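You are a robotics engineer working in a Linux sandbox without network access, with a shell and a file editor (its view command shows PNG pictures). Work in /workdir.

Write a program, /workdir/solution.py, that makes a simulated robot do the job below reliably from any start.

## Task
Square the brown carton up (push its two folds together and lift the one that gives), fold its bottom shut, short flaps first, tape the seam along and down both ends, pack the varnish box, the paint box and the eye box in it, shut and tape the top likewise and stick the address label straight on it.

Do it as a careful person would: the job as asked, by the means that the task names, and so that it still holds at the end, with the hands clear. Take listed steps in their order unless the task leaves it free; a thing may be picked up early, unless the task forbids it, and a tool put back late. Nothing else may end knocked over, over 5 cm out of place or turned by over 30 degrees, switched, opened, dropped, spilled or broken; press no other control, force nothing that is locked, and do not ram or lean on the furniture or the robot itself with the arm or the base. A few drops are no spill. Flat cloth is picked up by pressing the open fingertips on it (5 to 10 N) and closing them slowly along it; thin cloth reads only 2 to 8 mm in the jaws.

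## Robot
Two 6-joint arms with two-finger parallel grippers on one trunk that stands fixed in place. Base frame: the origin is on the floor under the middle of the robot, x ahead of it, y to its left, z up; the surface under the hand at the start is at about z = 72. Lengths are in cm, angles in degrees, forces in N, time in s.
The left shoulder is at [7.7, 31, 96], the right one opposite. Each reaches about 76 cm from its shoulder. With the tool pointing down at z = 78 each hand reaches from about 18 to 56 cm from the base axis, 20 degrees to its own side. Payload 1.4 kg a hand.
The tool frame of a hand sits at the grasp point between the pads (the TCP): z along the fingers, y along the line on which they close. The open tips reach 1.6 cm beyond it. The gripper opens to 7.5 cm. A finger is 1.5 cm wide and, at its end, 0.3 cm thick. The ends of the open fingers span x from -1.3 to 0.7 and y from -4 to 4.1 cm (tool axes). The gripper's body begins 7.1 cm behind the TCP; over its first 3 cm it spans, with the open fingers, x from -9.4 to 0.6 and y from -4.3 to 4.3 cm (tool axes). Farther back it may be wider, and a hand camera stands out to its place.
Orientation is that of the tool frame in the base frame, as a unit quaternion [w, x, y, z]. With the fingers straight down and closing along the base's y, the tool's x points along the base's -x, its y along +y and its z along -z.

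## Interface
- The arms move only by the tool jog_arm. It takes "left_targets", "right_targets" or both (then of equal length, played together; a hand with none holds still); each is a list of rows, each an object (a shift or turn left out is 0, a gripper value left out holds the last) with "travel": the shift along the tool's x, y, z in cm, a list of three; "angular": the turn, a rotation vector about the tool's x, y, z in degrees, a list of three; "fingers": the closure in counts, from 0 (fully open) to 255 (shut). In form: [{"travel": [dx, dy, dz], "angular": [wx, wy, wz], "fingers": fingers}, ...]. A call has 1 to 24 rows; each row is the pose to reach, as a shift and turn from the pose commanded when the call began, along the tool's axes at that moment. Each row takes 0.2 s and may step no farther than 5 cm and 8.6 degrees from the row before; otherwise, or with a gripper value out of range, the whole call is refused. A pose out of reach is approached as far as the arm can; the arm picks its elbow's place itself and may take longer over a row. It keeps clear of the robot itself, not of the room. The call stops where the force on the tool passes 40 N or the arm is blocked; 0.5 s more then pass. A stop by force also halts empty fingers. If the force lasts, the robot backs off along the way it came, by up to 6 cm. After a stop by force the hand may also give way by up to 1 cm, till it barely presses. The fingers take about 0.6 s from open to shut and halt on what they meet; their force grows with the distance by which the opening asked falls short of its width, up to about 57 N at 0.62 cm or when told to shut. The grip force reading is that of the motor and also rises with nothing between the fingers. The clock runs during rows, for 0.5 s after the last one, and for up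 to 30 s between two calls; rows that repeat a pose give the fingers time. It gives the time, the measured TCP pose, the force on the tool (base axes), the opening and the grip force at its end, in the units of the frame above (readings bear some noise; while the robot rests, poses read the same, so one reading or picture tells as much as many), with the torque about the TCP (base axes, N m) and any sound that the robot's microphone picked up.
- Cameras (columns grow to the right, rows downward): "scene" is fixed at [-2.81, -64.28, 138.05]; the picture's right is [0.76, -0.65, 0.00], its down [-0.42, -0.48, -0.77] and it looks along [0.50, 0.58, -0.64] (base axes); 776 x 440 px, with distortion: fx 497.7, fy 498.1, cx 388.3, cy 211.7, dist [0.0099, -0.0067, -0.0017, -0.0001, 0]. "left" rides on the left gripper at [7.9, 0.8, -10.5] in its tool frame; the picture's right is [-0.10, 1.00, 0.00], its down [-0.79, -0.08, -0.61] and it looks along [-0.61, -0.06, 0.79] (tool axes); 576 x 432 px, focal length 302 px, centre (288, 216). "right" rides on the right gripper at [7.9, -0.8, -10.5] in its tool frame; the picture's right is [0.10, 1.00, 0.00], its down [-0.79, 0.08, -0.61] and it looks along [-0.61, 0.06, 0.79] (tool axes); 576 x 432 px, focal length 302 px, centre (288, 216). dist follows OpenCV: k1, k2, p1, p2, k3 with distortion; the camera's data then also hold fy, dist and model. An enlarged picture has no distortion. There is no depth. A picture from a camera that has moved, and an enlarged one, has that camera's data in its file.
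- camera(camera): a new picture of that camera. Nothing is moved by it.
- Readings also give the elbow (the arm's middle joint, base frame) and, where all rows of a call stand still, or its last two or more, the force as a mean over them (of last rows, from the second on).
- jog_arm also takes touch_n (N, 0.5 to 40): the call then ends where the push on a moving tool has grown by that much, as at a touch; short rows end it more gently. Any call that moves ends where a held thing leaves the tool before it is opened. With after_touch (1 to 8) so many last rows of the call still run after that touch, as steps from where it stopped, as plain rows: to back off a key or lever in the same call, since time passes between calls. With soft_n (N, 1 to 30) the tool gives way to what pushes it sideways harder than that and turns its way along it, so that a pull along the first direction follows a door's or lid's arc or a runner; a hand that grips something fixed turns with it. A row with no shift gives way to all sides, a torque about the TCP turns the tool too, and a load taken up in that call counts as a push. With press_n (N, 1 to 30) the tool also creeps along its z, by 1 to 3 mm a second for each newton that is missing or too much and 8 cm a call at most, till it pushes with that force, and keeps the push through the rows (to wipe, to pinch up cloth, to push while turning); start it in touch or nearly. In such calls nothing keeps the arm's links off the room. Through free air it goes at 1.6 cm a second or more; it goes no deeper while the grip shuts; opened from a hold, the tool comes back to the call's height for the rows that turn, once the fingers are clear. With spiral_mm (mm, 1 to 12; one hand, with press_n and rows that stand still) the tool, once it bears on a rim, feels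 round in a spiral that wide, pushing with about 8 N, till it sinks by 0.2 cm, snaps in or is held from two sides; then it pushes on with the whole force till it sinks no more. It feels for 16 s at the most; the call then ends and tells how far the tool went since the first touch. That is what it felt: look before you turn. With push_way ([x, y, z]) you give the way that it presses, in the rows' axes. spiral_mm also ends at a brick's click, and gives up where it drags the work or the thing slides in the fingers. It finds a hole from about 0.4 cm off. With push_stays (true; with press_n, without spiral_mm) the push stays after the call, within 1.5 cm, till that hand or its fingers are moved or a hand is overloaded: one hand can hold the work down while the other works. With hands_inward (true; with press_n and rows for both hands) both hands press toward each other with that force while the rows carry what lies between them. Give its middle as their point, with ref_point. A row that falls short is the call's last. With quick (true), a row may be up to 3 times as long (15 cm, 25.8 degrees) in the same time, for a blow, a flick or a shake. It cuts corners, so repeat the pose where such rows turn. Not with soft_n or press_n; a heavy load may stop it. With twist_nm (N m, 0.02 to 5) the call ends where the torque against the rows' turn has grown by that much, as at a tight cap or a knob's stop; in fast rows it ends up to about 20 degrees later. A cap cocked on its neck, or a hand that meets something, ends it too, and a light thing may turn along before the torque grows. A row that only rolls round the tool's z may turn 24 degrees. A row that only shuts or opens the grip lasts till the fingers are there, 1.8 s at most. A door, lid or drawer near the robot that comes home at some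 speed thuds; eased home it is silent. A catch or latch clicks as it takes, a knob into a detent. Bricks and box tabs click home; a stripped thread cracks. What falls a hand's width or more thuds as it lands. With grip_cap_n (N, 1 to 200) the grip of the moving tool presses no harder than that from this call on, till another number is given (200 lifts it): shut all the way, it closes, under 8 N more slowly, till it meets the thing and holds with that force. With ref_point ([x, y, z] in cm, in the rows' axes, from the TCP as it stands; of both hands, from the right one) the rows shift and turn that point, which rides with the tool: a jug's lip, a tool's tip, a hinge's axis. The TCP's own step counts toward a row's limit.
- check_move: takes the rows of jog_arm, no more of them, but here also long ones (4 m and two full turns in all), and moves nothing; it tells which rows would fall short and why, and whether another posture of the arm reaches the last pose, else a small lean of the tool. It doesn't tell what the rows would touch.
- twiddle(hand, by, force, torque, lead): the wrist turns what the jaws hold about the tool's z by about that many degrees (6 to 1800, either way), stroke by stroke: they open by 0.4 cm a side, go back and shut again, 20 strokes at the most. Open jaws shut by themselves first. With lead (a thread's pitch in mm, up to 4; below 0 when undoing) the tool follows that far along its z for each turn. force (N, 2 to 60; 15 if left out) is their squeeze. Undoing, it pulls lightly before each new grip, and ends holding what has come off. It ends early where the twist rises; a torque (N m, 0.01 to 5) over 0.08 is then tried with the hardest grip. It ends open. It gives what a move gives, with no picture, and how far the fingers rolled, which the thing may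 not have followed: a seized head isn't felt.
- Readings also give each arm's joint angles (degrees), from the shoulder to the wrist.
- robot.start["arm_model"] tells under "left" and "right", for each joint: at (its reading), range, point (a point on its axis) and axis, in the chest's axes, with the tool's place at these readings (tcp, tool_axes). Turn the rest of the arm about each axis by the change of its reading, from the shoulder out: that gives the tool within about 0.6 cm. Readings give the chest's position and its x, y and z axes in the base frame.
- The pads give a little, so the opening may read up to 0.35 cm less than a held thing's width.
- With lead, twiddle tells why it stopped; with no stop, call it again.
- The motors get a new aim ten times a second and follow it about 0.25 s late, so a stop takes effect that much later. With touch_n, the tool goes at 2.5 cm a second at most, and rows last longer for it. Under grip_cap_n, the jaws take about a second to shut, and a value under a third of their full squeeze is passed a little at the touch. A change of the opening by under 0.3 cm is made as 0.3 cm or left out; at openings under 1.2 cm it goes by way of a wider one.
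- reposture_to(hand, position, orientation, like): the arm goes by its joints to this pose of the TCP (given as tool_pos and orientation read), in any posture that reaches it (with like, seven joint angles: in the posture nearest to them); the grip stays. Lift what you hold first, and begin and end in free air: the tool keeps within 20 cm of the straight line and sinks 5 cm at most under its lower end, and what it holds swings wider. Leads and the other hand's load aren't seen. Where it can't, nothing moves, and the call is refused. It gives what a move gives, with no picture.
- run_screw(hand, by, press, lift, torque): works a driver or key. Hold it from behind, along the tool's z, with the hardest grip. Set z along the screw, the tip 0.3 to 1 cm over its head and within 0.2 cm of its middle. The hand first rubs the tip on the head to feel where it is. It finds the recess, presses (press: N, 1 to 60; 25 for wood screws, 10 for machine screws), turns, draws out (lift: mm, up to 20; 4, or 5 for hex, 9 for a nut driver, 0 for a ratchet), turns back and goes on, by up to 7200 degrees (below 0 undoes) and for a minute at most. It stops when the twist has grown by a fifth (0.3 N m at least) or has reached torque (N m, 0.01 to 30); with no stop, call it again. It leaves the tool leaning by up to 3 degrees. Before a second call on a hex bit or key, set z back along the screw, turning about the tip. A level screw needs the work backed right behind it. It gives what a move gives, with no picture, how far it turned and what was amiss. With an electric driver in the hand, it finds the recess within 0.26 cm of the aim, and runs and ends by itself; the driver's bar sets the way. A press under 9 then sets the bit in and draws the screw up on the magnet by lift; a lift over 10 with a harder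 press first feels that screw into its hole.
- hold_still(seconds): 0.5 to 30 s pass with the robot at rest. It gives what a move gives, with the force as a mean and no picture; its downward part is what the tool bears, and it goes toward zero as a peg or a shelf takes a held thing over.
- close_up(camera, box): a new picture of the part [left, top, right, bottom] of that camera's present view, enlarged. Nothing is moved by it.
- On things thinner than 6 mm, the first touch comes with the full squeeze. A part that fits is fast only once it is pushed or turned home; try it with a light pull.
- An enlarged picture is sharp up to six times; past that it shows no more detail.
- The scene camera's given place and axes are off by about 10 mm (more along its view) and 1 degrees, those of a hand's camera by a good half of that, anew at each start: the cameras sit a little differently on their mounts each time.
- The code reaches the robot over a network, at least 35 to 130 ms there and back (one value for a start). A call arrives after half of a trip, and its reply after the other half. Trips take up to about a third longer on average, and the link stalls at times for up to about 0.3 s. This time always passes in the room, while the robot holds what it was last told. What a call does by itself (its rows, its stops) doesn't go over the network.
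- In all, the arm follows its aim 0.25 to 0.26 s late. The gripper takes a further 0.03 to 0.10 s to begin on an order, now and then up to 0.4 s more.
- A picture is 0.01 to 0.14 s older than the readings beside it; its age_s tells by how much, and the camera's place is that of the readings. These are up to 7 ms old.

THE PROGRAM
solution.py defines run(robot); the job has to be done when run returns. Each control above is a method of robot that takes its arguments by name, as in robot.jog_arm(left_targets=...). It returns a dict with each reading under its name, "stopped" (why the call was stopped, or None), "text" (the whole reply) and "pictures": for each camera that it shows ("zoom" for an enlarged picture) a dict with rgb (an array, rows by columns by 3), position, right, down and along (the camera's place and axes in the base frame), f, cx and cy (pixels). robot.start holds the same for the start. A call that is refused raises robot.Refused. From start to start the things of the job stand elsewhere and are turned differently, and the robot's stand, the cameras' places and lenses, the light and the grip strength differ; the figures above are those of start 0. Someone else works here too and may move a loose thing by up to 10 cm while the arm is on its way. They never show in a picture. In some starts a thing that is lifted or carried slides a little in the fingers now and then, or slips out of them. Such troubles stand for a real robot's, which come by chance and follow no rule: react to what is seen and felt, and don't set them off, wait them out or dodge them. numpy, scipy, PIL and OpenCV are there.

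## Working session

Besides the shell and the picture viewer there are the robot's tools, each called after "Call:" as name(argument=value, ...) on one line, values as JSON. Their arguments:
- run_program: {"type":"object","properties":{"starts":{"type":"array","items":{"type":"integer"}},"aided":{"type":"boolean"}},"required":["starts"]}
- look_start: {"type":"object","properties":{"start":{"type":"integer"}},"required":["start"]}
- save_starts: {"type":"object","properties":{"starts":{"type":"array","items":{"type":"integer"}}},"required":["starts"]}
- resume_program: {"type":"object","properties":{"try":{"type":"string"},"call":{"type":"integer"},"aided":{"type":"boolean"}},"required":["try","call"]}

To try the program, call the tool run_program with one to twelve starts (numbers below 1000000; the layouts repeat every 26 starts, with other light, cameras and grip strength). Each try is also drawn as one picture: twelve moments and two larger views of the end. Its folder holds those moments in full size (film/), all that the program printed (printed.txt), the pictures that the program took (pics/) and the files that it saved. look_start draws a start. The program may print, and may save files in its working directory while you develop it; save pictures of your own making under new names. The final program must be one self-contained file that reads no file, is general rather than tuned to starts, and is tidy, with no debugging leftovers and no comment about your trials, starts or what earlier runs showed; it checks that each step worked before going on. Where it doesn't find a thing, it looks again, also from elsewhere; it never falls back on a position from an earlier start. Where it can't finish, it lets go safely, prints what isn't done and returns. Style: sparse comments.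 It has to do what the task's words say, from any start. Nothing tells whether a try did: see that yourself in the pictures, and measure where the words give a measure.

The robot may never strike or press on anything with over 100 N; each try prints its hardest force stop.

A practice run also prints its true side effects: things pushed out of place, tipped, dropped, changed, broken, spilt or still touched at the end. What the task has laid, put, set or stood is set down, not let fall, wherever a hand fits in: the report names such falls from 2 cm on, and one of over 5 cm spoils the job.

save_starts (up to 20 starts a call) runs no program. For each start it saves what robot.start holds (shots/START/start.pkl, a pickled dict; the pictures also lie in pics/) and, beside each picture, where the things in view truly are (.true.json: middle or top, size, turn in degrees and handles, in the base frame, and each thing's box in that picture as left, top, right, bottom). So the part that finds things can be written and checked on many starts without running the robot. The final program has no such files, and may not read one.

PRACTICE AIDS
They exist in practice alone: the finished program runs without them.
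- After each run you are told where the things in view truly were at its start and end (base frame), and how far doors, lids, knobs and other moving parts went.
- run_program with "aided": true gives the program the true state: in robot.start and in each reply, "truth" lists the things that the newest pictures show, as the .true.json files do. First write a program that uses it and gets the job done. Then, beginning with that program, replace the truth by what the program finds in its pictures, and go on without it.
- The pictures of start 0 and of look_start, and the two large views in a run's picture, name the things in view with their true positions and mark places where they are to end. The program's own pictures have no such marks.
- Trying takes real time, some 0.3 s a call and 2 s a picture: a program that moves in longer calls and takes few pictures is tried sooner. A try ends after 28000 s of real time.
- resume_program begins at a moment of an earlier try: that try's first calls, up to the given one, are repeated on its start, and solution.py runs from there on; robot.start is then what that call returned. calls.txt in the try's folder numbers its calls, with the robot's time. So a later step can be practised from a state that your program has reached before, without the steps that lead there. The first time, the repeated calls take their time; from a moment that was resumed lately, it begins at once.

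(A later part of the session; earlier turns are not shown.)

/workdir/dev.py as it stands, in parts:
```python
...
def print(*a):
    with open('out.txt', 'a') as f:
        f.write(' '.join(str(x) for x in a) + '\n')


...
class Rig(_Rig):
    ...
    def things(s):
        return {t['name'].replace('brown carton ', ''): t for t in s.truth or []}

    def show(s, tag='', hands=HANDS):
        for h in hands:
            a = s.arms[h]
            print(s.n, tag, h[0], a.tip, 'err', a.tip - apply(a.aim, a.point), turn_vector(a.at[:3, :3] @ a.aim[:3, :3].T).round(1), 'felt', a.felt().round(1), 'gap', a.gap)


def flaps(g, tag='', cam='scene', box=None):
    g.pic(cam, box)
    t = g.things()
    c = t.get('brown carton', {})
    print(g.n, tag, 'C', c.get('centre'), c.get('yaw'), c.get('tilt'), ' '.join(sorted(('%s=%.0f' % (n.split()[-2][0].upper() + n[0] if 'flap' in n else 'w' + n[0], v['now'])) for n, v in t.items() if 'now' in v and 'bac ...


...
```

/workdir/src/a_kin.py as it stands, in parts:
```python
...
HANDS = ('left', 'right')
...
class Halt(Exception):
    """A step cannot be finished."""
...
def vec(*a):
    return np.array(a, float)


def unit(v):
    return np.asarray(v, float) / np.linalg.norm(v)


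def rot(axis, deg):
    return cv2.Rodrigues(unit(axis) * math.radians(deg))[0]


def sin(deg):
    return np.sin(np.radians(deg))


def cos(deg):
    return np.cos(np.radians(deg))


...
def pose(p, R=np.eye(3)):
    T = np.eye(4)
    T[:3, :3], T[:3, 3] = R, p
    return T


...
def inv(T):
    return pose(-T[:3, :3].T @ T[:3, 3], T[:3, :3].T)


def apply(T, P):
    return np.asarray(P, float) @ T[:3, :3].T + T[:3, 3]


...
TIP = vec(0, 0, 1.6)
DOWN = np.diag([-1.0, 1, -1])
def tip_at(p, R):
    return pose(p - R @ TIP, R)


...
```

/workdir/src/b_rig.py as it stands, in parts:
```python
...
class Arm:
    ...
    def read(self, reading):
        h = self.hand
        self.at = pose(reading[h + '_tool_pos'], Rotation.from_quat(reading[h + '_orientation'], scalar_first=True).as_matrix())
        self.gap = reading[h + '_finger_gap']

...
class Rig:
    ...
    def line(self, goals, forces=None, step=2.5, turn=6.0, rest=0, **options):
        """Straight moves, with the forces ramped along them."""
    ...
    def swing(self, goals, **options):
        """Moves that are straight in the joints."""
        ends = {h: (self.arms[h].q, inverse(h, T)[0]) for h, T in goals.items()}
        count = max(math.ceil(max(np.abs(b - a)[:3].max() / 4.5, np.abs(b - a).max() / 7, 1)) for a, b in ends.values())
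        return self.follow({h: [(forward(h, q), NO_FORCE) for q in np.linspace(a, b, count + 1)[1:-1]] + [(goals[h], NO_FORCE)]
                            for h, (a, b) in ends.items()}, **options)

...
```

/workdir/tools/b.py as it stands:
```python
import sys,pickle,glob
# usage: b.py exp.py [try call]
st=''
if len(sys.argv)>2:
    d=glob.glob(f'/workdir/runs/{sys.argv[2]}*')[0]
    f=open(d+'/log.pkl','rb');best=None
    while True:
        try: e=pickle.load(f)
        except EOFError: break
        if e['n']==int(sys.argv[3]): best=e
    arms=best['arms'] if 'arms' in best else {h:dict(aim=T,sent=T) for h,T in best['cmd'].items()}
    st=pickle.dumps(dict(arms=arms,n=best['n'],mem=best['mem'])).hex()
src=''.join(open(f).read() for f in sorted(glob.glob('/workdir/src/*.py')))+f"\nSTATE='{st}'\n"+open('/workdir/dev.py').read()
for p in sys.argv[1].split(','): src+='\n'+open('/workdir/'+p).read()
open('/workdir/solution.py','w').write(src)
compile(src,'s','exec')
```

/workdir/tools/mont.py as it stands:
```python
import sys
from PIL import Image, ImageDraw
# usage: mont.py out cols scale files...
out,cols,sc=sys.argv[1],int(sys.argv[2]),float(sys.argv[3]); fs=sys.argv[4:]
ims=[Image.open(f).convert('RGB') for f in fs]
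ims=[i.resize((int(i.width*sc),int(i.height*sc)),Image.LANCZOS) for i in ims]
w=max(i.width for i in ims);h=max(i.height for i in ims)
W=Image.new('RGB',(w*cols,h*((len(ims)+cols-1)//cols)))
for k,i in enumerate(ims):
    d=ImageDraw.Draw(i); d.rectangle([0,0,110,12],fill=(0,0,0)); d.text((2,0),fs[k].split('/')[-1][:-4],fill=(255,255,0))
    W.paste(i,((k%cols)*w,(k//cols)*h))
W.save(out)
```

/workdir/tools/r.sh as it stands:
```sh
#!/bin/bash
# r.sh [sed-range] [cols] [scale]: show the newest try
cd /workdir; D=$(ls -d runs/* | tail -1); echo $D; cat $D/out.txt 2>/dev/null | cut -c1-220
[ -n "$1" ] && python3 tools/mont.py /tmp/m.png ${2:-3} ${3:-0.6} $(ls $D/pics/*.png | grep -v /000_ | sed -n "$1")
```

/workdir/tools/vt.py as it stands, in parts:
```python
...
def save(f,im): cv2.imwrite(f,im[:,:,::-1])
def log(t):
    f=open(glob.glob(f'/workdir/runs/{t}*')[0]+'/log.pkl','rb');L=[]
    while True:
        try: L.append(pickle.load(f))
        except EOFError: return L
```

Call:
resume_program(try="022_start25", call=50, aided=true)

```text
start 25: the program ran to its end; ended at 72 s after 26 calls; force stops 0; side effects: order carton back top is still touched; picture: runs/027_start25/film.png
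truly, at the start (base frame, cm): brown carton middle [38.8, -19.5, 72.2], turned -90.0 degrees; varnish box middle [27.7, -1.8, 74.1], turned -62.0 degrees; brown carton inside top [34.3, -19.5, 79.8], turned -90.0 degrees; paint box middle [38.4, -1.2, 73.6], turned -148.0 degrees; eye box middle [38.5, 21.2, 73.4], turned 71.0 degrees; address label middle [50.3, 7.0, 79.5], turned -90.0 degrees; brown carton left bottom flap middle [30.3, -16.5, 72.8], turned to 0.0 degrees (shut 90.0, open 0.0); brown carton front bottom flap middle [29.9, -19.5, 72.2], turned to 0.0 degrees (shut 90.0, open 0.0); brown carton left wall middle [38.8, -16.5, 72.8], turned to 2.0 degrees (shut 90.0, open 0.0); brown carton back bottom flap middle [29.9, -34.5, 73.1], turned to 0.0 degrees (shut 90.0, open 0.0); brown carton back wall middle [38.8, -34.5, 73.1], turned to 178.0 degrees (shut 90.0, open 0.0); brown carton left top flap middle [47.3, -16.5, 72.8], turned to 0.0 degrees (shut 90.0, open 0.0); brown carton right bottom flap middle [30.3, -37.5, 72.4], turned to -0.0 degrees (shut 90.0, open 0.0); brown carton front top flap middle [47.7, -19.5, 72.2], turned to 0.0 degrees (shut 90.0, open 0.0); brown carton right wall middle [38.8, -37.5, 72.4], turned to 2.0 degrees (shut 90.0, open 0.0); brown carton back top flap middle [47.7, -34.5, 73.1], turned to 0.0 degrees (shut 90.0, open 0.0)
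truly, at the end (base frame, cm): varnish box middle [27.6, 1.0, 74.1], turned -61.0 degrees; paint box middle [37.8, 1.4, 73.6], turned -158.0 degrees; eye box middle [38.5, 21.2, 73.4], turned 71.0 degrees; address label middle [50.3, 7.0, 79.5], turned -90.0 degrees; brown carton back top flap middle [42.3, -29.8, 83.5], turned to 3.3 degrees (shut 90.0, open 0.0); brown carton back wall middle [33.4, -30.1, 83.8], turned to 131.7 degrees (shut 90.0, open 0.0); brown carton right top flap middle [42.1, -35.4, 77.7], turned to -1.2 degrees (shut 90.0, open 0.0); brown carton right wall middle [33.6, -35.7, 77.8], turned to 48.3 degrees (shut 90.0, open 0.0); brown carton left wall middle [32.9, -14.4, 78.4], turned to 48.3 degrees (shut 90.0, open 0.0); brown carton back bottom flap middle [24.5, -30.4, 83.8], turned to 0.1 degrees (shut 90.0, open 0.0); brown carton right bottom flap middle [25.1, -35.9, 77.7], turned to -0.0 degrees (shut 90.0, open 0.0); brown carton left bottom flap middle [24.4, -14.7, 78.3], turned to 1.2 degrees (shut 90.0, open 0.0); label feeder middle [52.9, 7.0, 75.7], turned -90.0 degrees; brown carton front bottom flap middle [24.2, -20.2, 72.4], turned to 0.8 degrees (shut 90.0, open 0.0); red tape gun middle [40.2, -59.6, 74.9], turned 10.0 degrees; leaflet middle [69.2, -27.0, 85.3], turned -90.0 degrees
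truly, parts that move: brown carton left bottom flap turns from 90 (shut) to 0 (open) degrees: 0 at the start, 0 to 1.2 on the way, 1.2 at the end; brown carton front bottom flap turns from 90 (shut) to 0 (open) degrees: 0 at the start, 0 to 0.8 on the way, 0.8 at the end; brown carton left wall turns from 90 (shut) to 0 (open) degrees: 2 at the start, 2 to 119.9 on the way, 48.3 at the end; brown carton back bottom flap turns from 90 (shut) to 0 (open) degrees: 0 at the start, 0 to 0.1 on the way, 0.1 at the end; brown carton back wall turns from 90 (shut) to 0 (open) degrees: 178 at the start, 60.1 to 178 on the way, 131.7 at the end; brown carton left top flap turns from 90 (shut) to 0 (open) degrees: 0 at the start, 0 to 1.2 on the way, 1.2 at the end; brown carton right bottom flap turns from 90 (shut) to 0 (open) degrees: -0 at the start, -0 to -0 on the way, -0 at the end; brown carton front top flap turns from 90 (shut) to 0 (open) degrees: 0 at the start, 0 to 1 on the way, 1 at the end
```

```bash
cd /workdir; tools/r.sh 1,12p 4 0.5
```

```text
runs/027_start25
52 by l [37.6  -7.29 79.66] err [-0.16  0.21 -0.14] [ 0.2  0.1 -0. ] felt [ 0.2 -0.5 -0.6] gap 0.0
52 by r [ 38.17 -34.58  79.83] err [-0.07  0.12  0.03] [-0.6 -0.2  0.3] felt [ 0.4 -0.3  0.3] gap 7.49
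53 touch l [ 38.31 -10.08  79.44] err [ 0.48  0.92 -0.36] [1.5 0.1 1.6] felt [-0.  -2.7 -1.2] gap 0.0
53 touch r [ 38.47 -31.84  79.84] err [ 0.29 -0.64  0.04] [-0.7 -0.6 -0.9] felt [-0.3  2.9 -0.7] gap 7.49
54  C [38.5, -20.1, 72.2] -88.0 0 Bb=0 Bf=0 Bl=1 Br=-0 Tb=0 Tr=-0 wl=92 wr=92
55 hold l [ 37.89 -10.15  79.82] err [ 0.08 -0.05  0.02] [-0.1 -0.2  0.4] felt [-0.5 -4.9  1.2] gap 0.0
55 hold r [ 38.28 -31.8   79.71] err [ 0.09  0.04 -0.09] [0.1 0.1 0.5] felt [3.5 5.1 1.2] gap 7.49
56  C [38.1, -20.0, 72.3] -87.0 0 Bb=0 Bf=0 Bl=1 Br=-0 Tb=0 Tr=-0 wl=92 wr=92
57 lift l [37.77 -9.96 82.33] err [-0.03  0.13 -0.47] [0.4 0.2 0.4] felt [-0.8 -4.   2.4] gap 0.0
57 lift r [ 38.12 -31.6   82.72] err [-0.07  0.25 -0.08] [ 0.1 -0.2  0. ] felt [-6.6  3.7 -0.4] gap 7.49
58  C [38.0, -19.8, 75.0] -87.0 1 Bb=0 Bf=0 Bl=1 Br=-0 Tb=0 Tr=-0 wl=90 wr=90
60 15 C [37.3, -20.1, 76.0] -94.0 21 Bb=0 Bf=1 Bl=1 Br=-0 Tb=0 Tf=1 Tl=1 Tr=-0 wl=109 wr=109
60  l [ 38.26 -11.41  87.4 ] err [ 0.45 -1.32  1.6 ] [-3.1 -1.9 -0.5] felt [-0.5 -3.5  0. ] gap 0.0
60  r [ 38.13 -31.4   85.9 ] err [-0.06  0.45  0.1 ] [1.5 1.1 0.2] felt [-2.2  2.5  0.8] gap 7.49
62 30 C [37.1, -20.5, 77.4] -94.0 30 Bb=0 Bf=1 Bl=1 Br=-0 Tb=0 Tl=1 Tr=-0 wl=120 wr=120
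62  l [ 38.07 -11.98  89.98] err [ 0.26 -1.89  1.92] [-4.3 -2.4 -1.5] felt [-0.5 -1.7  0.3] gap 0.0
62  r [ 37.99 -30.93  88.66] err [-0.2   0.92  0.61] [2.2 0.9 0.8] felt [-0.3  1.7  0.2] gap 7.49
64 45 C [35.7, -20.7, 77.4] -101.0 28 Bb=0 Bf=1 Bl=1 Br=-0 Tb=0 Tl=1 Tr=-0 wl=119 wr=119
64  l [ 37.94 -12.04  91.05] err [ 0.13 -1.95  1.62] [-4.3 -2.3 -1.5] felt [-0.6 -0.6  1. ] gap 0.0
64  r [ 37.79 -30.83  89.92] err [-0.4   1.02  0.5 ] [2.4 1.4 0.9] felt [0.6 1.8 0.2] gap 7.49
66 60 C [34.9, -20.9, 78.2] -100.0 26 Bb=0 Bf=1 Bl=1 Br=-0 Tb=0 Tr=-0 wl=117 wr=117
66  l [ 37.91 -11.89  91.19] err [ 0.11 -1.8   1.38] [-4.2 -2.4 -1.4] felt [-0.8 -0.1  1. ] gap 0.0
66  r [ 37.91 -30.89  90.33] err [-0.28  0.96  0.51] [2.4 1.4 0.7] felt [0.4 1.9 0.2] gap 7.49
68 75 C [34.4, -21.5, 78.3] -101.0 25 Bb=0 Bf=1 Bl=1 Br=-0 Tb=0 Tr=-0 wl=117 wr=117
68  l [ 37.99 -11.87  90.44] err [ 0.18 -1.78  1.25] [-3.8 -2.3 -1.4] felt [-0.6 -0.6  1.2] gap 0.0
68  r [ 38.01 -30.85  89.79] err [-0.18  1.    0.6 ] [2.5 1.3 0.3] felt [0.1 1.6 0.4] gap 7.49
70 90 C [35.7, -21.6, 72.4] -97.0 2 Bb=0 Bf=1 Bl=1 Br=-0 Tb=4 Tr=-0 wl=86 wr=86
70  l [ 37.73 -12.38  89.5 ] err [-0.08 -2.29  1.9 ] [-5.3 -2.2 -1.7] felt [-0.2  0.5  0.4] gap 0.0
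70  r [ 38.89 -30.52  88.97] err [0.7  1.32 1.37] [ 3.3 -0.3 -0.8] felt [-0.4  1.  -1.9] gap 7.45
72  C [35.7, -21.6, 72.5] -97.0 4 Bb=0 Bf=1 Bl=1 Br=-0 Tb=10 Tr=0 wl=87 wr=87
75  C [33.1, -19.9, 72.4] -88.0 1 Bb=0 Bf=1 Bl=1 Br=-0 Tb=3 Tr=-1 wl=48 wr=48
76  C [33.1, -19.9, 72.4] -88.0 1 Bb=0 Bf=1 Bl=1 Br=-0 Tb=3 Tr=-1 wl=48 wr=48
```

```bash
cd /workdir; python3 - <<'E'
from PIL import Image
import glob
fs=sorted(glob.glob('runs/027_start25/pics/*.png'))[1:7]
W=Image.new('RGB',(1500,800))
for k,f in enumerate(fs):
    W.paste(Image.open(f).crop((200,140,575,440)).resize((500,400),Image.LANCZOS),((k%3)*500,(k//3)*400))
W.save('/tmp/m.png')
E
```

```text
(no output)
```

View /tmp/m.png

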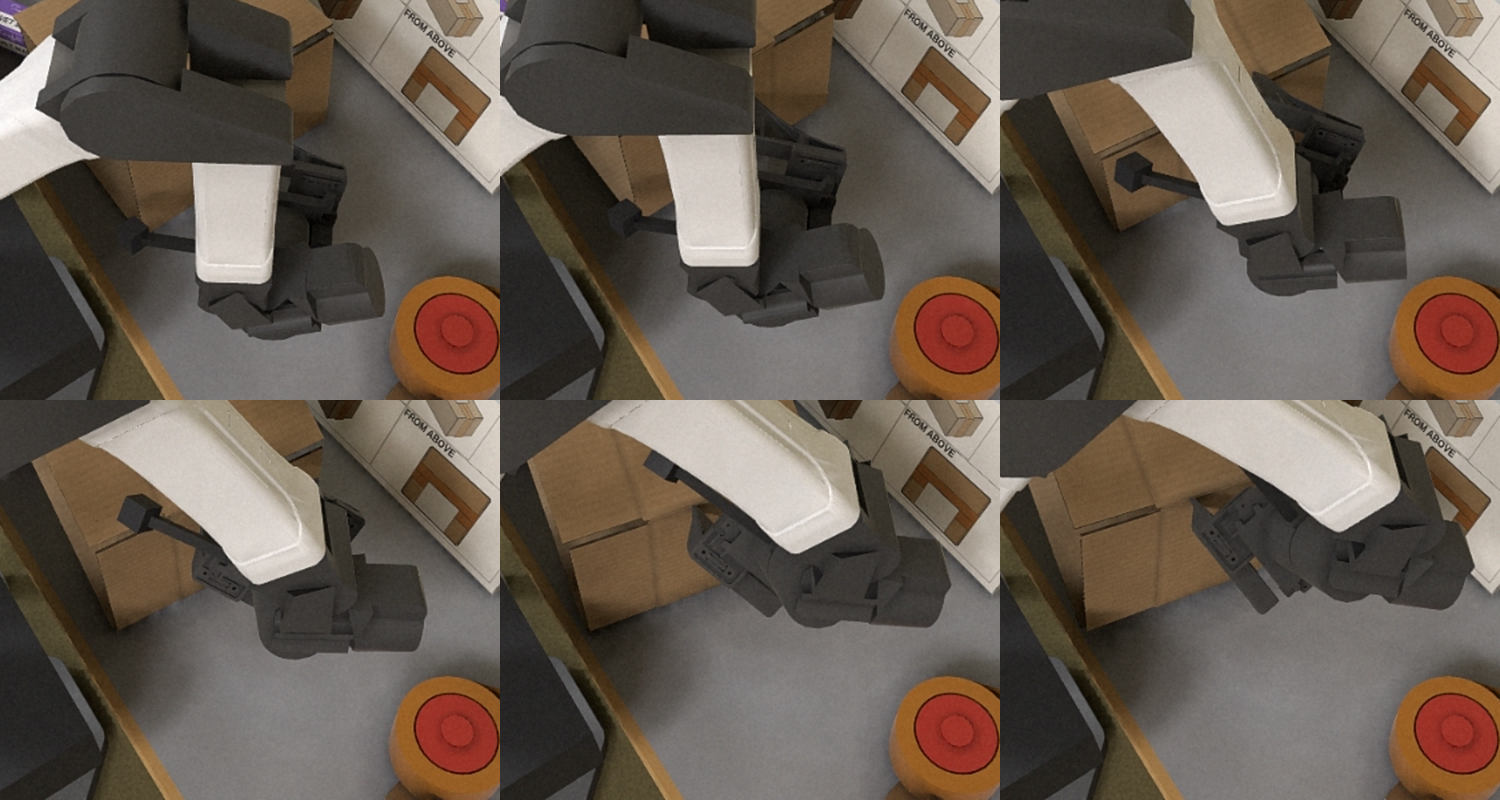

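```bash
cd /workdir && cat > /tmp/a.py <<'E'
import sys,pickle,glob
exec(open('src/a_kin.py').read())
np.set_printoptions(precision=1,suppress=True,linewidth=170)
def log(t):
    f=open(glob.glob(f'/workdir/runs/{t}*')[0]+'/log.pkl','rb');L=[]
    while True:
        try: L.append(pickle.load(f))
        except EOFError: return L
for e in log(sys.argv[1]):
    if not e['pics']: continue
    t={x['name'].replace('brown carton ',''):x for x in e['r']['truth']}
    out=[e['n']]
    for h in HANDS:
        w=t.get(h+' wall')
        if not w: continue
        c=np.array(w['centre']);a=unit(w['axis']);u=unit(c-w['pivot']);n=np.cross(a,u)
        T=e['arms'][h]['at'];g=e['arms'][h]['gap']
        out+=[h[0],c,'ax',a*10,'up',u*10]+[np.array([a,u,n])@(apply(T,vec(0,s*g/2,1.6))-c) for s in ((1,-1) if g>1 else (0,))]
    print(*out)
E
python3 /tmp/a.py 027
```

```text
54 l [38.1 -9.1 79.9] ax [-10.   -0.3   0. ] up [  0.   -0.1 -10. ] [-0.2  0.5  1. ] r [ 38.8 -30.4  79.9] ax [-10.   -0.3   0. ] up [ 0.   0.3 10. ] [-0.5  3.5 -1.5] [ 1.2 -3.7 -1.4]
56 l [37.6 -9.1 80. ] ax [-10.   -0.5   0. ] up [  0.   0. -10.] [-0.2  0.2  1.1] r [ 38.6 -30.5  79.9] ax [-10.   -0.5   0. ] up [ 0.  0. 10.] [-0.5  3.4 -1.3] [ 1.3 -3.8 -1.3]
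58 l [37.5 -9.  82.5] ax [-10.   -0.5   0. ] up [  0.1   0.  -10. ] [-0.2  0.2  1. ] r [ 38.4 -30.3  82.9] ax [-10.   -0.5   0. ] up [-0.1  0.  10. ] [-0.5  3.4 -1.3] [ 1.2 -3.8 -1.2]
60 l [ 38.  -10.6  87.5] ax [-10.    0.7   0. ] up [  0.    0.8 -10. ] [-0.3  0.   0.8] r [ 36.6 -30.5  79.8] ax [-10.    0.7   0. ] up [ 0.  -0.8 10. ] [-3.5  9.4  0. ] [ 0.3  2.9 -0.6]
62 l [ 37.7 -11.3  90.3] ax [-10.    0.6   0. ] up [  0.    0.3 -10. ] [-0.4  0.3  0.7] r [ 36.5 -29.8  79.8] ax [-10.    0.6   0. ] up [ 0.  -0.3 10. ] [-4.2 11.5 -0.6] [ 1.1  6.2 -1. ]
64 l [ 37.8 -11.5  90. ] ax [-9.8  1.7  0.4] up [ -0.4   0.3 -10. ] [-0.2 -1.1  0.5] r [ 34.3 -30.   80.1] ax [-9.8  1.7  0.4] up [ 0.4 -0.3 10. ] [-6.3 11.9  0.6] [-0.1  8.  -0.6]
66 l [ 37.7 -11.3  90.2] ax [-9.8  1.   1.5] up [-1.6  0.  -9.9] [-0.1 -1.   0.6] r [ 34.4 -30.4  81.4] ax [-9.8  1.   1.5] up [1.6 0.  9.9] [-5.6 10.9  0.1] [ 1.3  7.9 -0.7]
68 l [ 37.8 -11.3  89.6] ax [-9.7  1.   2. ] up [-2.1 -0.4 -9.8] [-0.1 -0.8  0.6] r [ 34.2 -30.9  82. ] ax [-9.7  1.   2. ] up [2.1 0.4 9.8] [-5.8  9.2  0.3] [ 1.5  7.6 -0.5]
70 l [ 37.2 -11.6  80. ] ax [-9.9  1.3  0.3] up [-0.3  1.1 -9.9] [-0.3 -9.5 -0.3] r [ 34.5 -32.8  80. ] ax [-9.9  1.3  0.3] up [ 0.3 -1.1  9.9] [-7.4  8.   4.2] [-0.2  9.6  3.3]
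72 l [ 37.5 -11.4  80.2] ax [-9.9  1.3  0.7] up [ -0.5   0.8 -10. ] [-0.4 -8.   0.5] r [ 34.7 -32.6  80.2] ax [-9.9  1.3  0.7] up [ 0.5 -0.8 10. ] [-7.4  7.6  4. ] [-0.1  8.8  3.2]
75 l [ 32.9 -14.4  78.4] ax [-10.   -0.3   0. ] up [-0.3  6.9 -7.2] [-5.1  1.  -9.9] r [ 33.6 -35.7  77.8] ax [-10.   -0.3   0. ] up [ 0.3 -6.9  7.2] [-8.4  4.7  4.4] [-1.1  5.9  5.7]
76 l [ 32.9 -14.4  78.4] ax [-10.   -0.3   0. ] up [-0.3  6.9 -7.2] [-5.1  1.  -9.9] r [ 33.6 -35.7  77.8] ax [-10.   -0.3   0. ] up [ 0.3 -6.9  7.2] [-8.4  4.7  4.4] [-1.1  5.9  5.7]
```

```bash
cd /workdir && for r in 013 014 017 020 021 022; do echo "=== $r"; awk '/^def run/,0' runs/${r}_start25/solution.py | cut -c1-210; done; grep -n "def cframe" -A14 lib.py
```

```text
=== 013
def run(robot):
    g = Rig(robot)
    RL, RR = rot(X, -33) @ rot(Y, -8) @ down(0), rot(X, 28) @ rot(Y, -12) @ down(0)
    g.swing(left=tip([37.5, -7.8, 85], RL), right=tip([37.5, -46.5, 85], RR), fingers=dict(left=255, right=255))
    x, y = 37.5, -9
    for gap in [1.0, 1.4, 1.8]:
        off = RR[:, 1] * (gap / 2)
        g.go(left=tip([x, y+1.7, 73], RL), right=tip(vec(x, y-37.5, 73) + off, RR), fingers=dict(right=counts(gap)), rest=3)
        g.go(left=tip([x, y+1.7, 71.7], RL), right=tip(vec(x, y-37.5, 71.7) + off, RR), rest=1)
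        for F, z in [(4, 72), (10, 72), (22, 72), (22, 73.5), (26, 75.5)]:
            g.go(left=pushing('left', tip([x, y+1, 72], RL), [0, -F, -4]), right=pushing('right', tip(vec(x, y-36.2-gap, z) + off, RR), [0, F, -3 if z == 72 else 0]), step=1, turn=3, rest=1)
            g.show((gap, F, z), ['right']); print(felt(g, 'left'), felt(g, 'right')); flaps(g, cam='right', box=[230, 140, 350, 230])
            if F == 22 and z == 72: g.pic('left', [230, 140, 350, 230])
            if g.things()['right wall']['now'] > 5: return
        g.go(left=pushing('left', tip([x, y+1, 72], RL), [0, -8, -4]), right=pushing('right', tip(vec(x, y-36.2-gap, 72) + off, RR), [0, 8, 0]), step=1, turn=3, rest=1)
        g.go(left=tip([x, y+3, 72], RL), right=tip(vec(x, y-38, 72) + off, RR), step=1)
        g.pic('right'); y = cframe(g)[1, 3] + 10.5
=== 014
def run(robot):
    g = Rig(robot)
    RL, RR = rot(X, -33) @ rot(Y, -8) @ down(0), rot(X, 28) @ rot(Y, -12) @ down(0)
    x, y = 37.5, -7.7
    off = RR[:, 1] * 0.7
    def fold(a, back=0.0, low=0.0):
        return vec(x, y - 21 - 15 * np.cos(np.radians(a)) - back - 0.8, 72.3 + 15 * np.sin(np.radians(a)) - low)
    for a, F, low in [(25, 14, 1.0), (35, 8, 1.3), (50, 4, 1.6), (70, 2, 2), (90, 1, 2.5)]:
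        g.go(left=pushing('left', tip([x, y+0.3, 72], RL), [0, -F, -4]), right=pushing('right', tip(fold(a, 0, low) + off, RR), [0, F, 0]), step=1.5, turn=3, rest=1)
        g.show((a, F), ['right']); print(felt(g, 'left'), felt(g, 'right')); flaps(g)
    for a in [90, 100, 110]:
        g.go(right=tip(fold(a, -1, 2.5) + off, RR), step=1.5, rest=2); print(a, felt(g, 'right')); flaps(g)
        g.go(right=tip(fold(60, 2, 1) + off, RR), step=1.5, rest=2); flaps(g)
        g.call('hold_still', seconds=5); flaps(g, box=[300, 100, 400, 160])
=== 017
def run(robot):
    g = Rig(robot)
    G = pose([40.2, -59.6, 74.9], rot(Z, 11))
    H = gun_grasp('A', 0, -6.5, -0.7)
    T = G @ H
    print(inverse('right', T))
    g.swing(right=shifted(T, [0, 0, 12]), left=viewpoint('left', vec(28, 5, 100), vec(38, -30, 80)))
    g.pic('right')
    g.go(right=T, step=2, rest=2); g.show('at', ['right']); g.pic('right')
    g.grip('right', 255, 6); g.show('shut', ['right'])
    g.go(right=shifted(T, [0, 0, 14]), step=1.5, rest=3); g.show('up', ['right']); print(felt(g, 'right')); g.pic('right'); g.pic('scene'); print(g.things().get('red tape gun'))
    at = lambda y, z, phi: gun_pose(vec(39, y, z), Y, phi) @ H
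    g.swing(right=at(-41, 82, 90)); g.show('vert', ['right']); g.pic('scene'); print(g.things().get('red tape gun')); g.pic('left'); print(gun_pose(vec(39, -41, 82), Y, 90))
    def rep(tag):
        g.show(tag, ['right']); print('   felt', felt(g, 'right')); zoom_at(g, 'left', g.at('right')[:3, :3] @ (np.linalg.inv(H) @ vec(12, -3, 0, 1))[:3] + g.at('right')[:3, 3], 110)
        t = g.things(); print('   ', t.get('red tape gun', {}).get('centre'), t.get('brown carton', {}).get('centre'), [k for k in t if 'tape' in k])
    g.go(right=at(-41, 75.5, 80), step=1.5, rest=2); rep('near')
    g.go(right=at(-41, 73.3, 80), step=1, rest=2); rep('press')
    g.go(right=at(-35, 73.3, 80), step=1, rest=2); rep('roll')
    g.go(right=at(-27, 73.3, 80), step=1, rest=2); rep('roll'); g.pic('scene')
    g.go(right=at(-22, 77, 80), step=1, rest=2); rep('lift'); g.pic('scene')
    g.go(right=at(-22, 77, 100), step=1, rest=2); rep('tilt')
    g.go(right=at(-22, 79, 115), step=1, rest=2); rep('tilt')
    g.go(right=at(-22, 83, 115), step=1, rest=2); rep('up'); g.pic('scene')
=== 020
def run(robot):
    g = Rig(robot)
    H = gun_grasp('A', 25, -8, -0.7)
    G = pose([42, -22, 86], rot(Z, 85))
    g.swing(right=G @ H)
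    P = (g.at('right') @ np.linalg.inv(H) @ vec(13, -4, 0, 1))[:3]
    for d in [(0, 2, 21), (-12, 12, 14), (-16, 8, 10), (8, 14, 14)]:
        try:
            g.swing(left=viewpoint('left', P + d, P + vec(0, 0, 0)))
        except Halt:
            continue
        g.pic('left', [288 - 70, 216 - 52, 288 + 70, 216 + 52])
=== 021
def run(robot):
    g = Rig(robot)
    H = gun_grasp('A', 25, -8, -0.7)
    def at(y, z, phi, F=0, x=39, t=Y):
        G = gun_pose(vec(x, y, z), t, phi)
        T = pushing('right', G @ H, [0, 0, 5], (G @ vec(2, 0, 0, 1))[:3])
        return pushing('right', T, [0, 0, -F], vec(x, y, z))
    def rep(tag):
        g.show(tag, ['right']); P = (g.at('right') @ np.linalg.inv(H) @ vec(14.1, -5, 0, 1))[:3]; print('   roller', P, 'felt', felt(g, 'right', P)); zoom_at(g, 'scene', P, 60)
        t = g.things(); c = t.get('red tape gun', {}); print('   ', c.get('centre'), c.get('yaw'), c.get('tilt'), t.get('brown carton', {}).get('centre'), [k for k in t if 'tape' in k])
    for phi, ya, yb in [(125, -20, -12), (122, -12, -22), (25, -36, -28)]:
        g.swing(right=at(ya, 78, phi))
        g.go(right=at(ya, 74, phi, 9), step=1, rest=5); rep('press')
        g.go(right=at(yb, 74, phi, 9), step=0.5, rest=2); rep('roll')
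        g.go(right=at(yb, 80, phi), step=1, rest=2); rep('lift')
=== 022
def run(robot):
    g = Rig(robot)
    RL, RR = rot(X, -33) @ rot(Y, -8) @ down(0), rot(X, 28) @ rot(Y, -12) @ down(0)
    x, y = 38.5, -28.4
    box = [300, 100, 400, 160]
    def corner(a, r=14.3):
        return vec(x, y - r * np.cos(np.radians(a)), 72.3 + r * np.sin(np.radians(a)))
    def st(tag, **k):
        flaps(g, tag, **k); print('   ', felt(g, 'right'), g.at('right')[:3, 3] + 1.6 * g.at('right')[:3, 2])
    for a in [80, 98]:
        g.go(right=tip(corner(a, 13), RR), step=1.5, rest=1); st(a, box=box)
    g.go(left=shifted(g.cmd['left'], [-2, 8, 14]), step=2); st('left off')
    p = corner(122, 13)
    g.go(right=tip(p, RR), step=1.5, rest=1); st(122)
    for a in [140, 152]:
        g.go(right=tip([x, p[1], 72.3 + 15 * np.sin(np.radians(a)) - 1.2], RR), step=1.5, rest=1); st(a)
    g.go(right=tip([x, p[1] - 6, 93], RR), step=1, rest=1); st('free')
    g.call('hold_still', seconds=5); st('later', box=box)
190:def cframe(g):
191-    t = g.things()['inside']
192-    R = rot(Z, t['yaw'] + 90)
193-    return pose(vec(t['top'][0], t['top'][1], 72) + 4.5 * R[:, 0], R)
194-
195-
196-def counts(gap):
197-    return int(np.clip(round(255 * (1 - gap / 7.5)), 0, 255))
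198-
199-
200-def cam_mount(h):
201-    s = SIDE[h]
202-    along = unit([-0.61, -0.06 * s, 0.79])
203-    right = unit(vec(-0.10 * s, 1, 0) - along * (vec(-0.10 * s, 1, 0) @ along))
204-    return pose(vec(7.9, 0.8 * s, -10.5), np.column_stack([right, np.cross(along, right), along]))
```

```bash
cd /workdir && for r in 012 ; do echo "=== $r"; awk '/^def run/,0' runs/${r}_start25/solution.py | cut -c1-200; cut -c1-170 runs/${r}_start25/out.txt | head -30; done; echo; cut -c1-170 runs/013_start25/out.txt
```

```text
=== 012
def run(robot):
    g = Rig(robot)
    for aL, aR in [(12, 12)]:
        RL, RR = rot(X, -aL) @ rot(Y, -15) @ down(0), rot(X, aR) @ rot(Y, -15) @ down(0)
        g.swing(left=tip([38.8, -7.8, 80], RL), right=tip([38.8, -46.5, 80], RR), fingers=dict(left=255, right=255))
        x, y = 38.8, -9
        g.go(left=tip([x, y+1.7, 71.7], RL), right=tip([x, y-37, 71.8], RR), rest=1)
        for F, z in [(5, 71.9), (15, 72), (21, 72), (21, 73), (21, 74.5), (21, 76), (21, 78), (25, 78)]:
            g.go(left=pushing('left', tip([x, y+1, 72], RL), [0, -F, -4]), right=pushing('right', tip([x, y-35.7, z], RR), [0, F, 0]), step=1, turn=3, rest=1)
            g.show((aL, aR, F, z)); print(felt(g, 'left'), felt(g, 'right')); flaps(g, cam='right')
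            if F == 21 and z in (72, 76): g.pic('left', [230, 140, 350, 230]); g.pic('right', [230, 140, 350, 230])
            if g.things()['right wall']['now'] > 5: return
3 (12, 12, 5, 71.9) l [38.55 -7.62 74.34] err [0.58 2.31 0.86] [3.9 0.4 1. ] F [-1.2, 8.1, 6.7] gap 0.0
3 (12, 12, 5, 71.9) r [ 38.73 -44.48  73.9 ] err [ 1.4  -2.3   0.52] [-4.7 -2.8  0. ] F [1.3, -4.5, 4.3] gap 0.0
[ 0.82 -6.34 -7.52] [ 0.19  3.81 -2.89]
4  C [38.8, -18.1, 72.2] -90.0 0 Bb=0.0 Bl=0.0 Br=-0.0 Tb=0.0 Tf=0.0 Tl=0.0 Tr=-0.0 wb=178.0 wl=2.0 wr=2.0
5 (12, 12, 15, 72) l [38.66 -8.09 74.53] err [ 0.34  8.46 -3.06] [17.2  3.2  4.1] F [1.4, 14.6, 5.9] gap 0.0
5 (12, 12, 15, 72) r [ 38.32 -43.4   73.9 ] err [ 3.24 -6.56 -0.31] [-14.3  -7.6  -0.2] F [1.5, -12.9, 2.4] gap 0.0
[  0.7  -15.84  -7.26] [-0.56 12.08 -2.21]
6  C [38.7, -17.3, 72.2] -90.0 0 Bb=0.0 Bl=0.0 Br=-0.0 Tb=0.0 Tf=0.0 Tl=0.0 Tr=-0.0 wb=178.0 wl=2.0 wr=2.0
7 (12, 12, 21, 72) l [38.71 -8.28 74.63] err [ 0.69 11.9  -6.02] [25.3  4.7  6.7] F [-1.5, 22.1, 7.2] gap 0.0
7 (12, 12, 21, 72) r [ 38.22 -43.23  73.85] err [ 4.49 -9.33 -1.27] [-21.1 -10.8   0.6] F [-0.3, -17.9, 1.6] gap 0.0
[  0.6  -21.66  -7.04] [-0.54 17.91 -1.89]
8  C [38.7, -17.3, 72.2] -90.0 0 Bb=0.0 Bl=0.0 Br=-0.0 Tb=0.0 Tf=0.0 Tl=0.0 Tr=-0.0 wb=178.0 wl=2.0 wr=2.0
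11 (12, 12, 21, 73) l [38.72 -8.28 74.64] err [ 0.7  11.9  -6.01] [25.3  4.7  6.7] F [-0.1, 21.9, 6.4] gap 0.0
11 (12, 12, 21, 73) r [ 38.21 -43.26  74.09] err [ 4.38 -9.31 -2.03] [-21.  -10.7   0.5] F [2.0, -18.4, -2.6] gap 0.0
[  0.6  -21.66  -7.04] [-1.7  17.17  3.14]
12  C [38.7, -17.3, 72.2] -90.0 0 Bb=0.0 Bl=0.0 Br=-0.0 Tb=0.0 Tf=0.0 Tl=0.0 Tr=-0.0 wb=178.0 wl=2.0 wr=2.0
13 (12, 12, 21, 74.5) l [38.72 -8.28 74.64] err [ 0.7  11.9  -6.01] [25.3  4.7  6.7] F [-1.5, 20.3, 6.1] gap 0.0
13 (12, 12, 21, 74.5) r [ 38.12 -43.21  75.55] err [ 4.14 -9.19 -2.08] [-20.9 -10.4   0.4] F [-0.3, -16.8, -0.9] gap 0.0
[  0.6  -21.66  -7.04] [-1.64 17.21  3.29]
14  C [38.7, -17.3, 72.6] -91.0 3 Bb=0.0 Bl=0.0 Br=-0.0 Tb=0.0 Tf=0.0 Tl=0.0 Tr=-0.0 wb=178.0 wl=2.0 wr=2.0
15 (12, 12, 21, 76) l [38.71 -8.28 74.64] err [ 0.69 11.9  -6.01] [25.3  4.7  6.7] F [-1.0, 21.0, 5.7] gap 0.0
15 (12, 12, 21, 76) r [ 38.01 -43.08  77.18] err [ 3.88 -8.99 -1.97] [-20.5  -9.5   0.4] F [0.1, -17.7, -0.9] gap 0.0
[  0.6  -21.66  -7.04] [-1.04 17.12  2.2 ]
16  C [38.6, -17.3, 73.1] -91.0 5 Bb=0.0 Bf=0.0 Bl=0.0 Br=-0.0 Tf=0.0 Tl=0.0 Tr=-0.0 wb=178.0 wl=2.0 wr=2.0
19 (12, 12, 21, 78) l [38.71 -8.31 74.64] err [ 0.69 11.87 -6.01] [25.3  4.7  6.7] F [0.3, 19.6, 4.1] gap 0.0
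19 (12, 12, 21, 78) r [ 37.67 -42.86  79.29] err [ 3.34 -8.68 -1.88] [-20.   -8.8   0.2] F [0.5, -18.5, 0.0] gap 0.0
[  0.6  -21.61  -7.  ] [-0.59 17.05  1.53]
20  C [38.5, -17.2, 73.7] -91.0 8 Bb=0.0 Bf=0.0 Bl=0.0 Br=-0.0 Tf=0.0 Tl=0.0 Tr=-0.0 wb=178.0 wl=2.0 wr=2.0
21 (12, 12, 25, 78) l [38.74 -8.47 74.67] err [ 1.14 13.93 -8.22] [30.4  5.6  8.8] F [-0.2, 23.5, 5.8] gap 0.0
21 (12, 12, 25, 78) r [ 37.6  -42.72  79.58] err [  4.03 -10.34  -2.35] [-24.4 -10.9   0.7] F [-0.4, -21.1, 2.2] gap 0.0

4 (1.0, 4, 72) r [ 37.22 -47.07  74.1 ] err [ 0.98 -2.57  0.81] [-5.  -2.5  0. ] F [-2.0, -3.3, 6.9] gap 1.01
[-0.62 -3.19 -5.55] [ 0.9   5.62 -5.94]
5  C [38.8, -19.5, 72.2] -90.0 0 Bb=0.0 Bf=0.0 Bl=0.0 Br=-0.0 Tl=0.0 Tr=-0.0 wb=178.0 wl=2.0 wr=2.0
6 (1.0, 10, 72) r [ 37.16 -46.46  74.09] err [ 2.   -5.11 -0.04] [-10.7  -5.5   0.6] F [0.3, -11.2, 6.4] gap 0.97
[-0.28 -6.58 -3.64] [ 0.63 10.42 -5.35]
7  C [38.8, -19.2, 72.2] -90.0 0 Bb=0.0 Bf=0.0 Bl=0.0 Br=-0.0 Tl=0.0 Tr=-0.0 wb=178.0 wl=2.0 wr=2.0
8 (1.0, 22, 72) r [ 36.82 -45.94  73.97] err [  3.58 -10.13  -2.74] [-23.6 -12.8   3.3] F [-1.4, -19.4, 6.2] gap 0.86
[ -0.77 -17.83  -2.61] [ 0.57 21.85 -4.45]
9  C [38.8, -19.2, 72.2] -90.0 0 Bb=0.0 Bf=0.0 Bl=0.0 Br=-0.0 Tl=0.0 Tr=-0.0 wb=178.0 wl=2.0 wr=2.0
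11 (1.0, 22, 73.5) r [ 36.76 -45.89  74.39] err [  3.09 -10.11  -4.6 ] [-24.2 -12.4   4.1] F [0.6, -21.6, -2.0] gap 0.86
[ -0.72 -17.83  -2.66] [-0.14 20.11  3.77]
12  C [38.8, -19.2, 72.3] -90.0 0 Bb=0.0 Bf=0.0 Bl=0.0 Br=-0.0 Tl=0.0 Tr=-0.0 wb=178.0 wl=2.0 wr=2.0
13 (1.0, 26, 75.5) r [ 36.59 -45.62  76.84] err [  3.15 -11.26  -5.24] [-27.7 -14.5   5.4] F [0.5, -22.9, -0.7] gap 0.82
[ -0.84 -22.06  -2.71] [ 0.37 24.45  1.78]
14  C [38.7, -19.1, 73.0] -91.0 4 Bb=0.0 Bf=0.0 Bl=0.0 Br=-0.0 Tl=0.0 Tr=-0.0 wb=178.0 wl=2.0 wr=2.0
20 (1.4, 4, 72) r [ 36.77 -45.91  74.21] err [ 0.53 -1.8   0.82] [-2.6 -1.6 -0.5] F [0.8, -4.2, 4.9] gap 1.4
[-0.06 -3.63 -5.5 ] [ 0.96  4.25 -5.76]
21  C [38.9, -18.3, 72.2] -91.0 0 Bb=0.0 Bf=0.0 Bl=0.0 Br=-0.0 Tl=0.0 Tr=-0.0 wb=178.0 wl=2.0 wr=2.0
22 (1.4, 10, 72) r [ 36.66 -45.65  74.17] err [ 1.51 -4.67 -0.06] [-9.6 -4.7  0.3] F [1.1, -11.2, 5.1] gap 1.36
[-0.23 -6.7  -2.94] [ 0.85  9.97 -5.3 ]
23  C [38.9, -18.2, 72.2] -92.0 0 Bb=0.0 Bf=0.0 Bl=0.0 Br=-0.0 Tl=0.0 Tr=-0.0 wb=178.0 wl=2.0 wr=2.0
24 (1.4, 22, 72) r [ 36.35 -45.11  74.11] err [ 3.14 -9.63 -2.69] [-22.2 -11.8   3. ] F [-1.8, -18.2, 4.5] gap 1.25
[ -0.63 -18.27  -2.31] [ 0.86 21.39 -4.42]
25  C [38.9, -18.2, 72.2] -92.0 0 Bb=0.0 Bf=0.0 Bl=0.0 Br=-0.0 Tl=0.0 Tr=-0.0 wb=178.0 wl=2.0 wr=2.0
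27 (1.4, 22, 73.5) r [ 36.36 -45.04  74.91] err [ 2.72 -9.59 -4.16] [-22.9 -11.4   3.8] F [-0.9, -19.7, -1.3] gap 1.25
[ -0.64 -18.43  -2.46] [ 0.49 20.15  1.87]
28  C [38.9, -18.2, 72.2] -92.0 0 Bb=0.0 Bf=0.0 Bl=0.0 Br=-0.0 Tl=0.0 Tr=-0.0 wb=175.4 wl=4.6 wr=4.6
29 (1.4, 26, 75.5) r [ 36.1  -44.36  77.83] err [  2.69 -10.33  -4.33] [-25.5 -12.8   5.1] F [-0.4, -21.6, 3.7] gap 1.25
[ -0.75 -22.47  -2.42] [ 1.31 24.45 -1.67]
30  C [38.8, -18.2, 72.2] -92.0 0 Bb=0.0 Bf=0.0 Bl=0.0 Br=-0.0 Tf=0.1 Tl=0.0 Tr=-0.0 wb=163.6 wl=16.4 wr=16.4
```

```bash
cd /workdir && cp exp/e1.py exp/tripod.py && cat > exp/sq.py <<'E'
def true_flat(g):
    t = g.things()['inside']
    R = rot(Z, t['yaw'] + 90)
    return pose(vec(t['top'][0], t['top'][1], 72) + 4.5 * R[:, 0], R)


def square(g, K, force=22):
    L, R = g.left, g.right
    Q = K[:3, :3]
    n = Q[:, 1]
    RL = Q @ rot(X, -24) @ rot(Y, -10) @ DOWN
    RR = lambda lean: Q @ rot(X, lean) @ rot(Y, -10) @ DOWN @ rot(Z, -90)
    R.point = vec(-1, 0, 1.4)
    left = lambda y, z: tip_at(apply(K, vec(0, y, z)), RL)
    def right(y, z, lean=27):
        return pose(apply(K, vec(0, y, z)) - RR(lean) @ R.point, RR(lean))
    here = lambda a: apply(inv(K), a.tip)
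    g.swing(dict(left=left(12.8, 12), right=right(-28, 14)), gaps=dict(left=0, right=0))
    g.line(dict(left=left(12.8, 2), right=right(-28, 3)))
    g.line(dict(left=left(12.8, -1), right=right(-28, 0)), step=1, rest=1); g.show('table')
    zl, zr = here(L)[2], here(R)[2]
    g.line(dict(left=left(8.8, zl - 0.6), right=right(-23.5, zr - 0.5)), step=1, rest=1); g.show('touch'); flaps(g, cam='right')
    yl, yr = here(L)[1], here(R)[1]
    F = lambda f, down=0: dict(left=-n * f - Z * (3 + f / 4), right=n * f - Z * down)
    for f in (12, 17, 22, 27):
        g.line(dict(left=left(yl, zl), right=right(yr, zr)), F(f, 2), rest=1); g.show(f)
        g.line(dict(right=right(yr, zr + 3)), F(f), step=0.7, rest=1); g.show('up'); flaps(g, f, cam='right')
        if g.things()['right wall']['now'] > 5:
            break
    else:
        raise Halt('shut')
    yl, yr = here(L)[1], here(R)[1]
    def corner(a, r=15):
        return yl - 21.6 - r * cos(a), zr + r * sin(a) - 0.5
    print(corner(12), yr)
    for a, f in [(20, 10), (35, 6), (50, 5), (65, 4), (80, 3), (92, 3), (104, 3)]:
        g.line(dict(left=left(yl, zl), right=right(*corner(a), 27 - a / 3)), F(f, f * a / 60), step=1.5); g.show(a); flaps(g, a, cam='right')
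    g.line(dict(left=left(yl + 5, zl + 12), right=right(*corner(108), -10)), dict(right=-8 * Z), step=2); flaps(g, 'left off')
    g.line(dict(left=left(yl + 14, zl + 20), right=right(*corner(120), -15)), dict(right=-8 * Z), step=2); flaps(g, 120)
    g.line(dict(right=right(*corner(135), -20)), dict(right=-8 * Z), step=1.5, rest=2); flaps(g, 135); g.show()
    g.line(dict(right=right(*corner(110), -10)), step=1.5); flaps(g)
    g.line(dict(right=right(*corner(85, 19), 0)), step=1.5); flaps(g)
    R.point = TIP
E
cat > exp/e1.py <<'E'
@guarded
def run(g):
    square(g, true_flat(g))
E
python3 tools/b.py exp/sq.py,exp/e1.py
```

```text
(no output)
```

Call:
run_program(starts=[51], aided=true)

```text
start 51: the program ran to its end; ended at 0 s after 0 calls; force stops 0; side effects: none; picture: runs/028_start51/film.png
truly, at the start (base frame, cm): varnish box middle [27.7, -1.8, 74.1], turned -62.0 degrees; brown carton inside top [34.3, -19.5, 79.8], turned -90.0 degrees; paint box middle [38.4, -1.2, 73.6], turned -148.0 degrees; eye box middle [38.5, 21.2, 73.4], turned 71.0 degrees; address label middle [50.3, 7.0, 79.5], turned -90.0 degrees; folded yellow t-shirt middle [41.5, 54.5, 75.0], turned -89.0 degrees; folded blue t-shirt middle [40.7, 54.9, 73.0], turned -91.0 degrees; brown carton back wall middle [38.8, -34.5, 73.1], turned to 178.0 degrees (shut 90.0, open 0.0); brown carton left wall middle [38.8, -16.5, 72.8], turned to 2.0 degrees (shut 90.0, open 0.0); brown carton front bottom flap middle [29.9, -19.5, 72.2], turned to 0.0 degrees (shut 90.0, open 0.0); brown carton left bottom flap middle [30.3, -16.5, 72.8], turned to 0.0 degrees (shut 90.0, open 0.0); brown carton back bottom flap middle [29.9, -34.5, 73.1], turned to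 0.0 degrees (shut 90.0, open 0.0); brown carton right wall middle [38.8, -37.5, 72.4], turned to 2.0 degrees (shut 90.0, open 0.0); brown carton right bottom flap middle [30.3, -37.5, 72.4], turned to -0.0 degrees (shut 90.0, open 0.0); brown carton left top flap middle [47.3, -16.5, 72.8], turned to 0.0 degrees (shut 90.0, open 0.0); brown carton front top flap middle [47.7, -19.5, 72.2], turned to 0.0 degrees (shut 90.0, open 0.0)
truly, at the end (base frame, cm): varnish box middle [27.7, -1.8, 74.1], turned -62.0 degrees; brown carton inside top [34.3, -19.5, 79.8], turned -90.0 degrees; paint box middle [38.4, -1.2, 73.6], turned -148.0 degrees; eye box middle [38.5, 21.2, 73.4], turned 71.0 degrees; address label middle [50.3, 7.0, 79.5], turned -90.0 degrees; folded yellow t-shirt middle [41.5, 54.5, 75.0], turned -89.0 degrees; folded blue t-shirt middle [40.7, 54.9, 73.0], turned -91.0 degrees; brown carton back wall middle [38.8, -34.5, 73.1], turned to 178.0 degrees (shut 90.0, open 0.0); brown carton left wall middle [38.8, -16.5, 72.8], turned to 2.0 degrees (shut 90.0, open 0.0); brown carton front bottom flap middle [29.9, -19.5, 72.2], turned to 0.0 degrees (shut 90.0, open 0.0); brown carton left bottom flap middle [30.3, -16.5, 72.8], turned to 0.0 degrees (shut 90.0, open 0.0); brown carton back bottom flap middle [29.9, -34.5, 73.1], turned to 0.0 degrees (shut 90.0, open 0.0); brown carton right wall middle [38.8, -37.5, 72.4], turned to 2.0 degrees (shut 90.0, open 0.0); brown carton right bottom flap middle [30.3, -37.5, 72.4], turned to -0.0 degrees (shut 90.0, open 0.0); brown carton left top flap middle [47.3, -16.5, 72.8], turned to 0.0 degrees (shut 90.0, open 0.0); brown carton front top flap middle [47.7, -19.5, 72.2], turned to 0.0 degrees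 (shut 90.0, open 0.0)
truly, parts that move: brown carton back wall turns from 90 (shut) to 0 (open) degrees: 178 at the start, 178 to 178 on the way, 178 at the end; brown carton left wall turns from 90 (shut) to 0 (open) degrees: 2 at the start, 2 to 2 on the way, 2 at the end; brown carton front bottom flap turns from 90 (shut) to 0 (open) degrees: 0 at the start, 0 to 0 on the way, 0 at the end; brown carton left bottom flap turns from 90 (shut) to 0 (open) degrees: 0 at the start, 0 to 0 on the way, 0 at the end; brown carton back bottom flap turns from 90 (shut) to 0 (open) degrees: 0 at the start, 0 to 0 on the way, 0 at the end; brown carton right wall turns from 90 (shut) to 0 (open) degrees: 2 at the start, 2 to 2 on the way, 2 at the end; brown carton right bottom flap turns from 90 (shut) to 0 (open) degrees: -0 at the start, -0 to -0 on the way, -0 at the end; brown carton left top flap turns from 90 (shut) to 0 (open) degrees: 0 at the start, 0 to 0 on the way, 0 at the end
```

```bash
cd /workdir && tools/r.sh 1,16p 4 0.5
```

```text
runs/028_start51
HALT the right hand cannot reach [ 39. -48.  87.]
Traceback (most recent call last):
  File "/workdir/tools/mont.py", line 7, in <module>
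    w=max(i.width for i in ims);h=max(i.height for i in ims)
ValueError: max() iterable argument is empty
```

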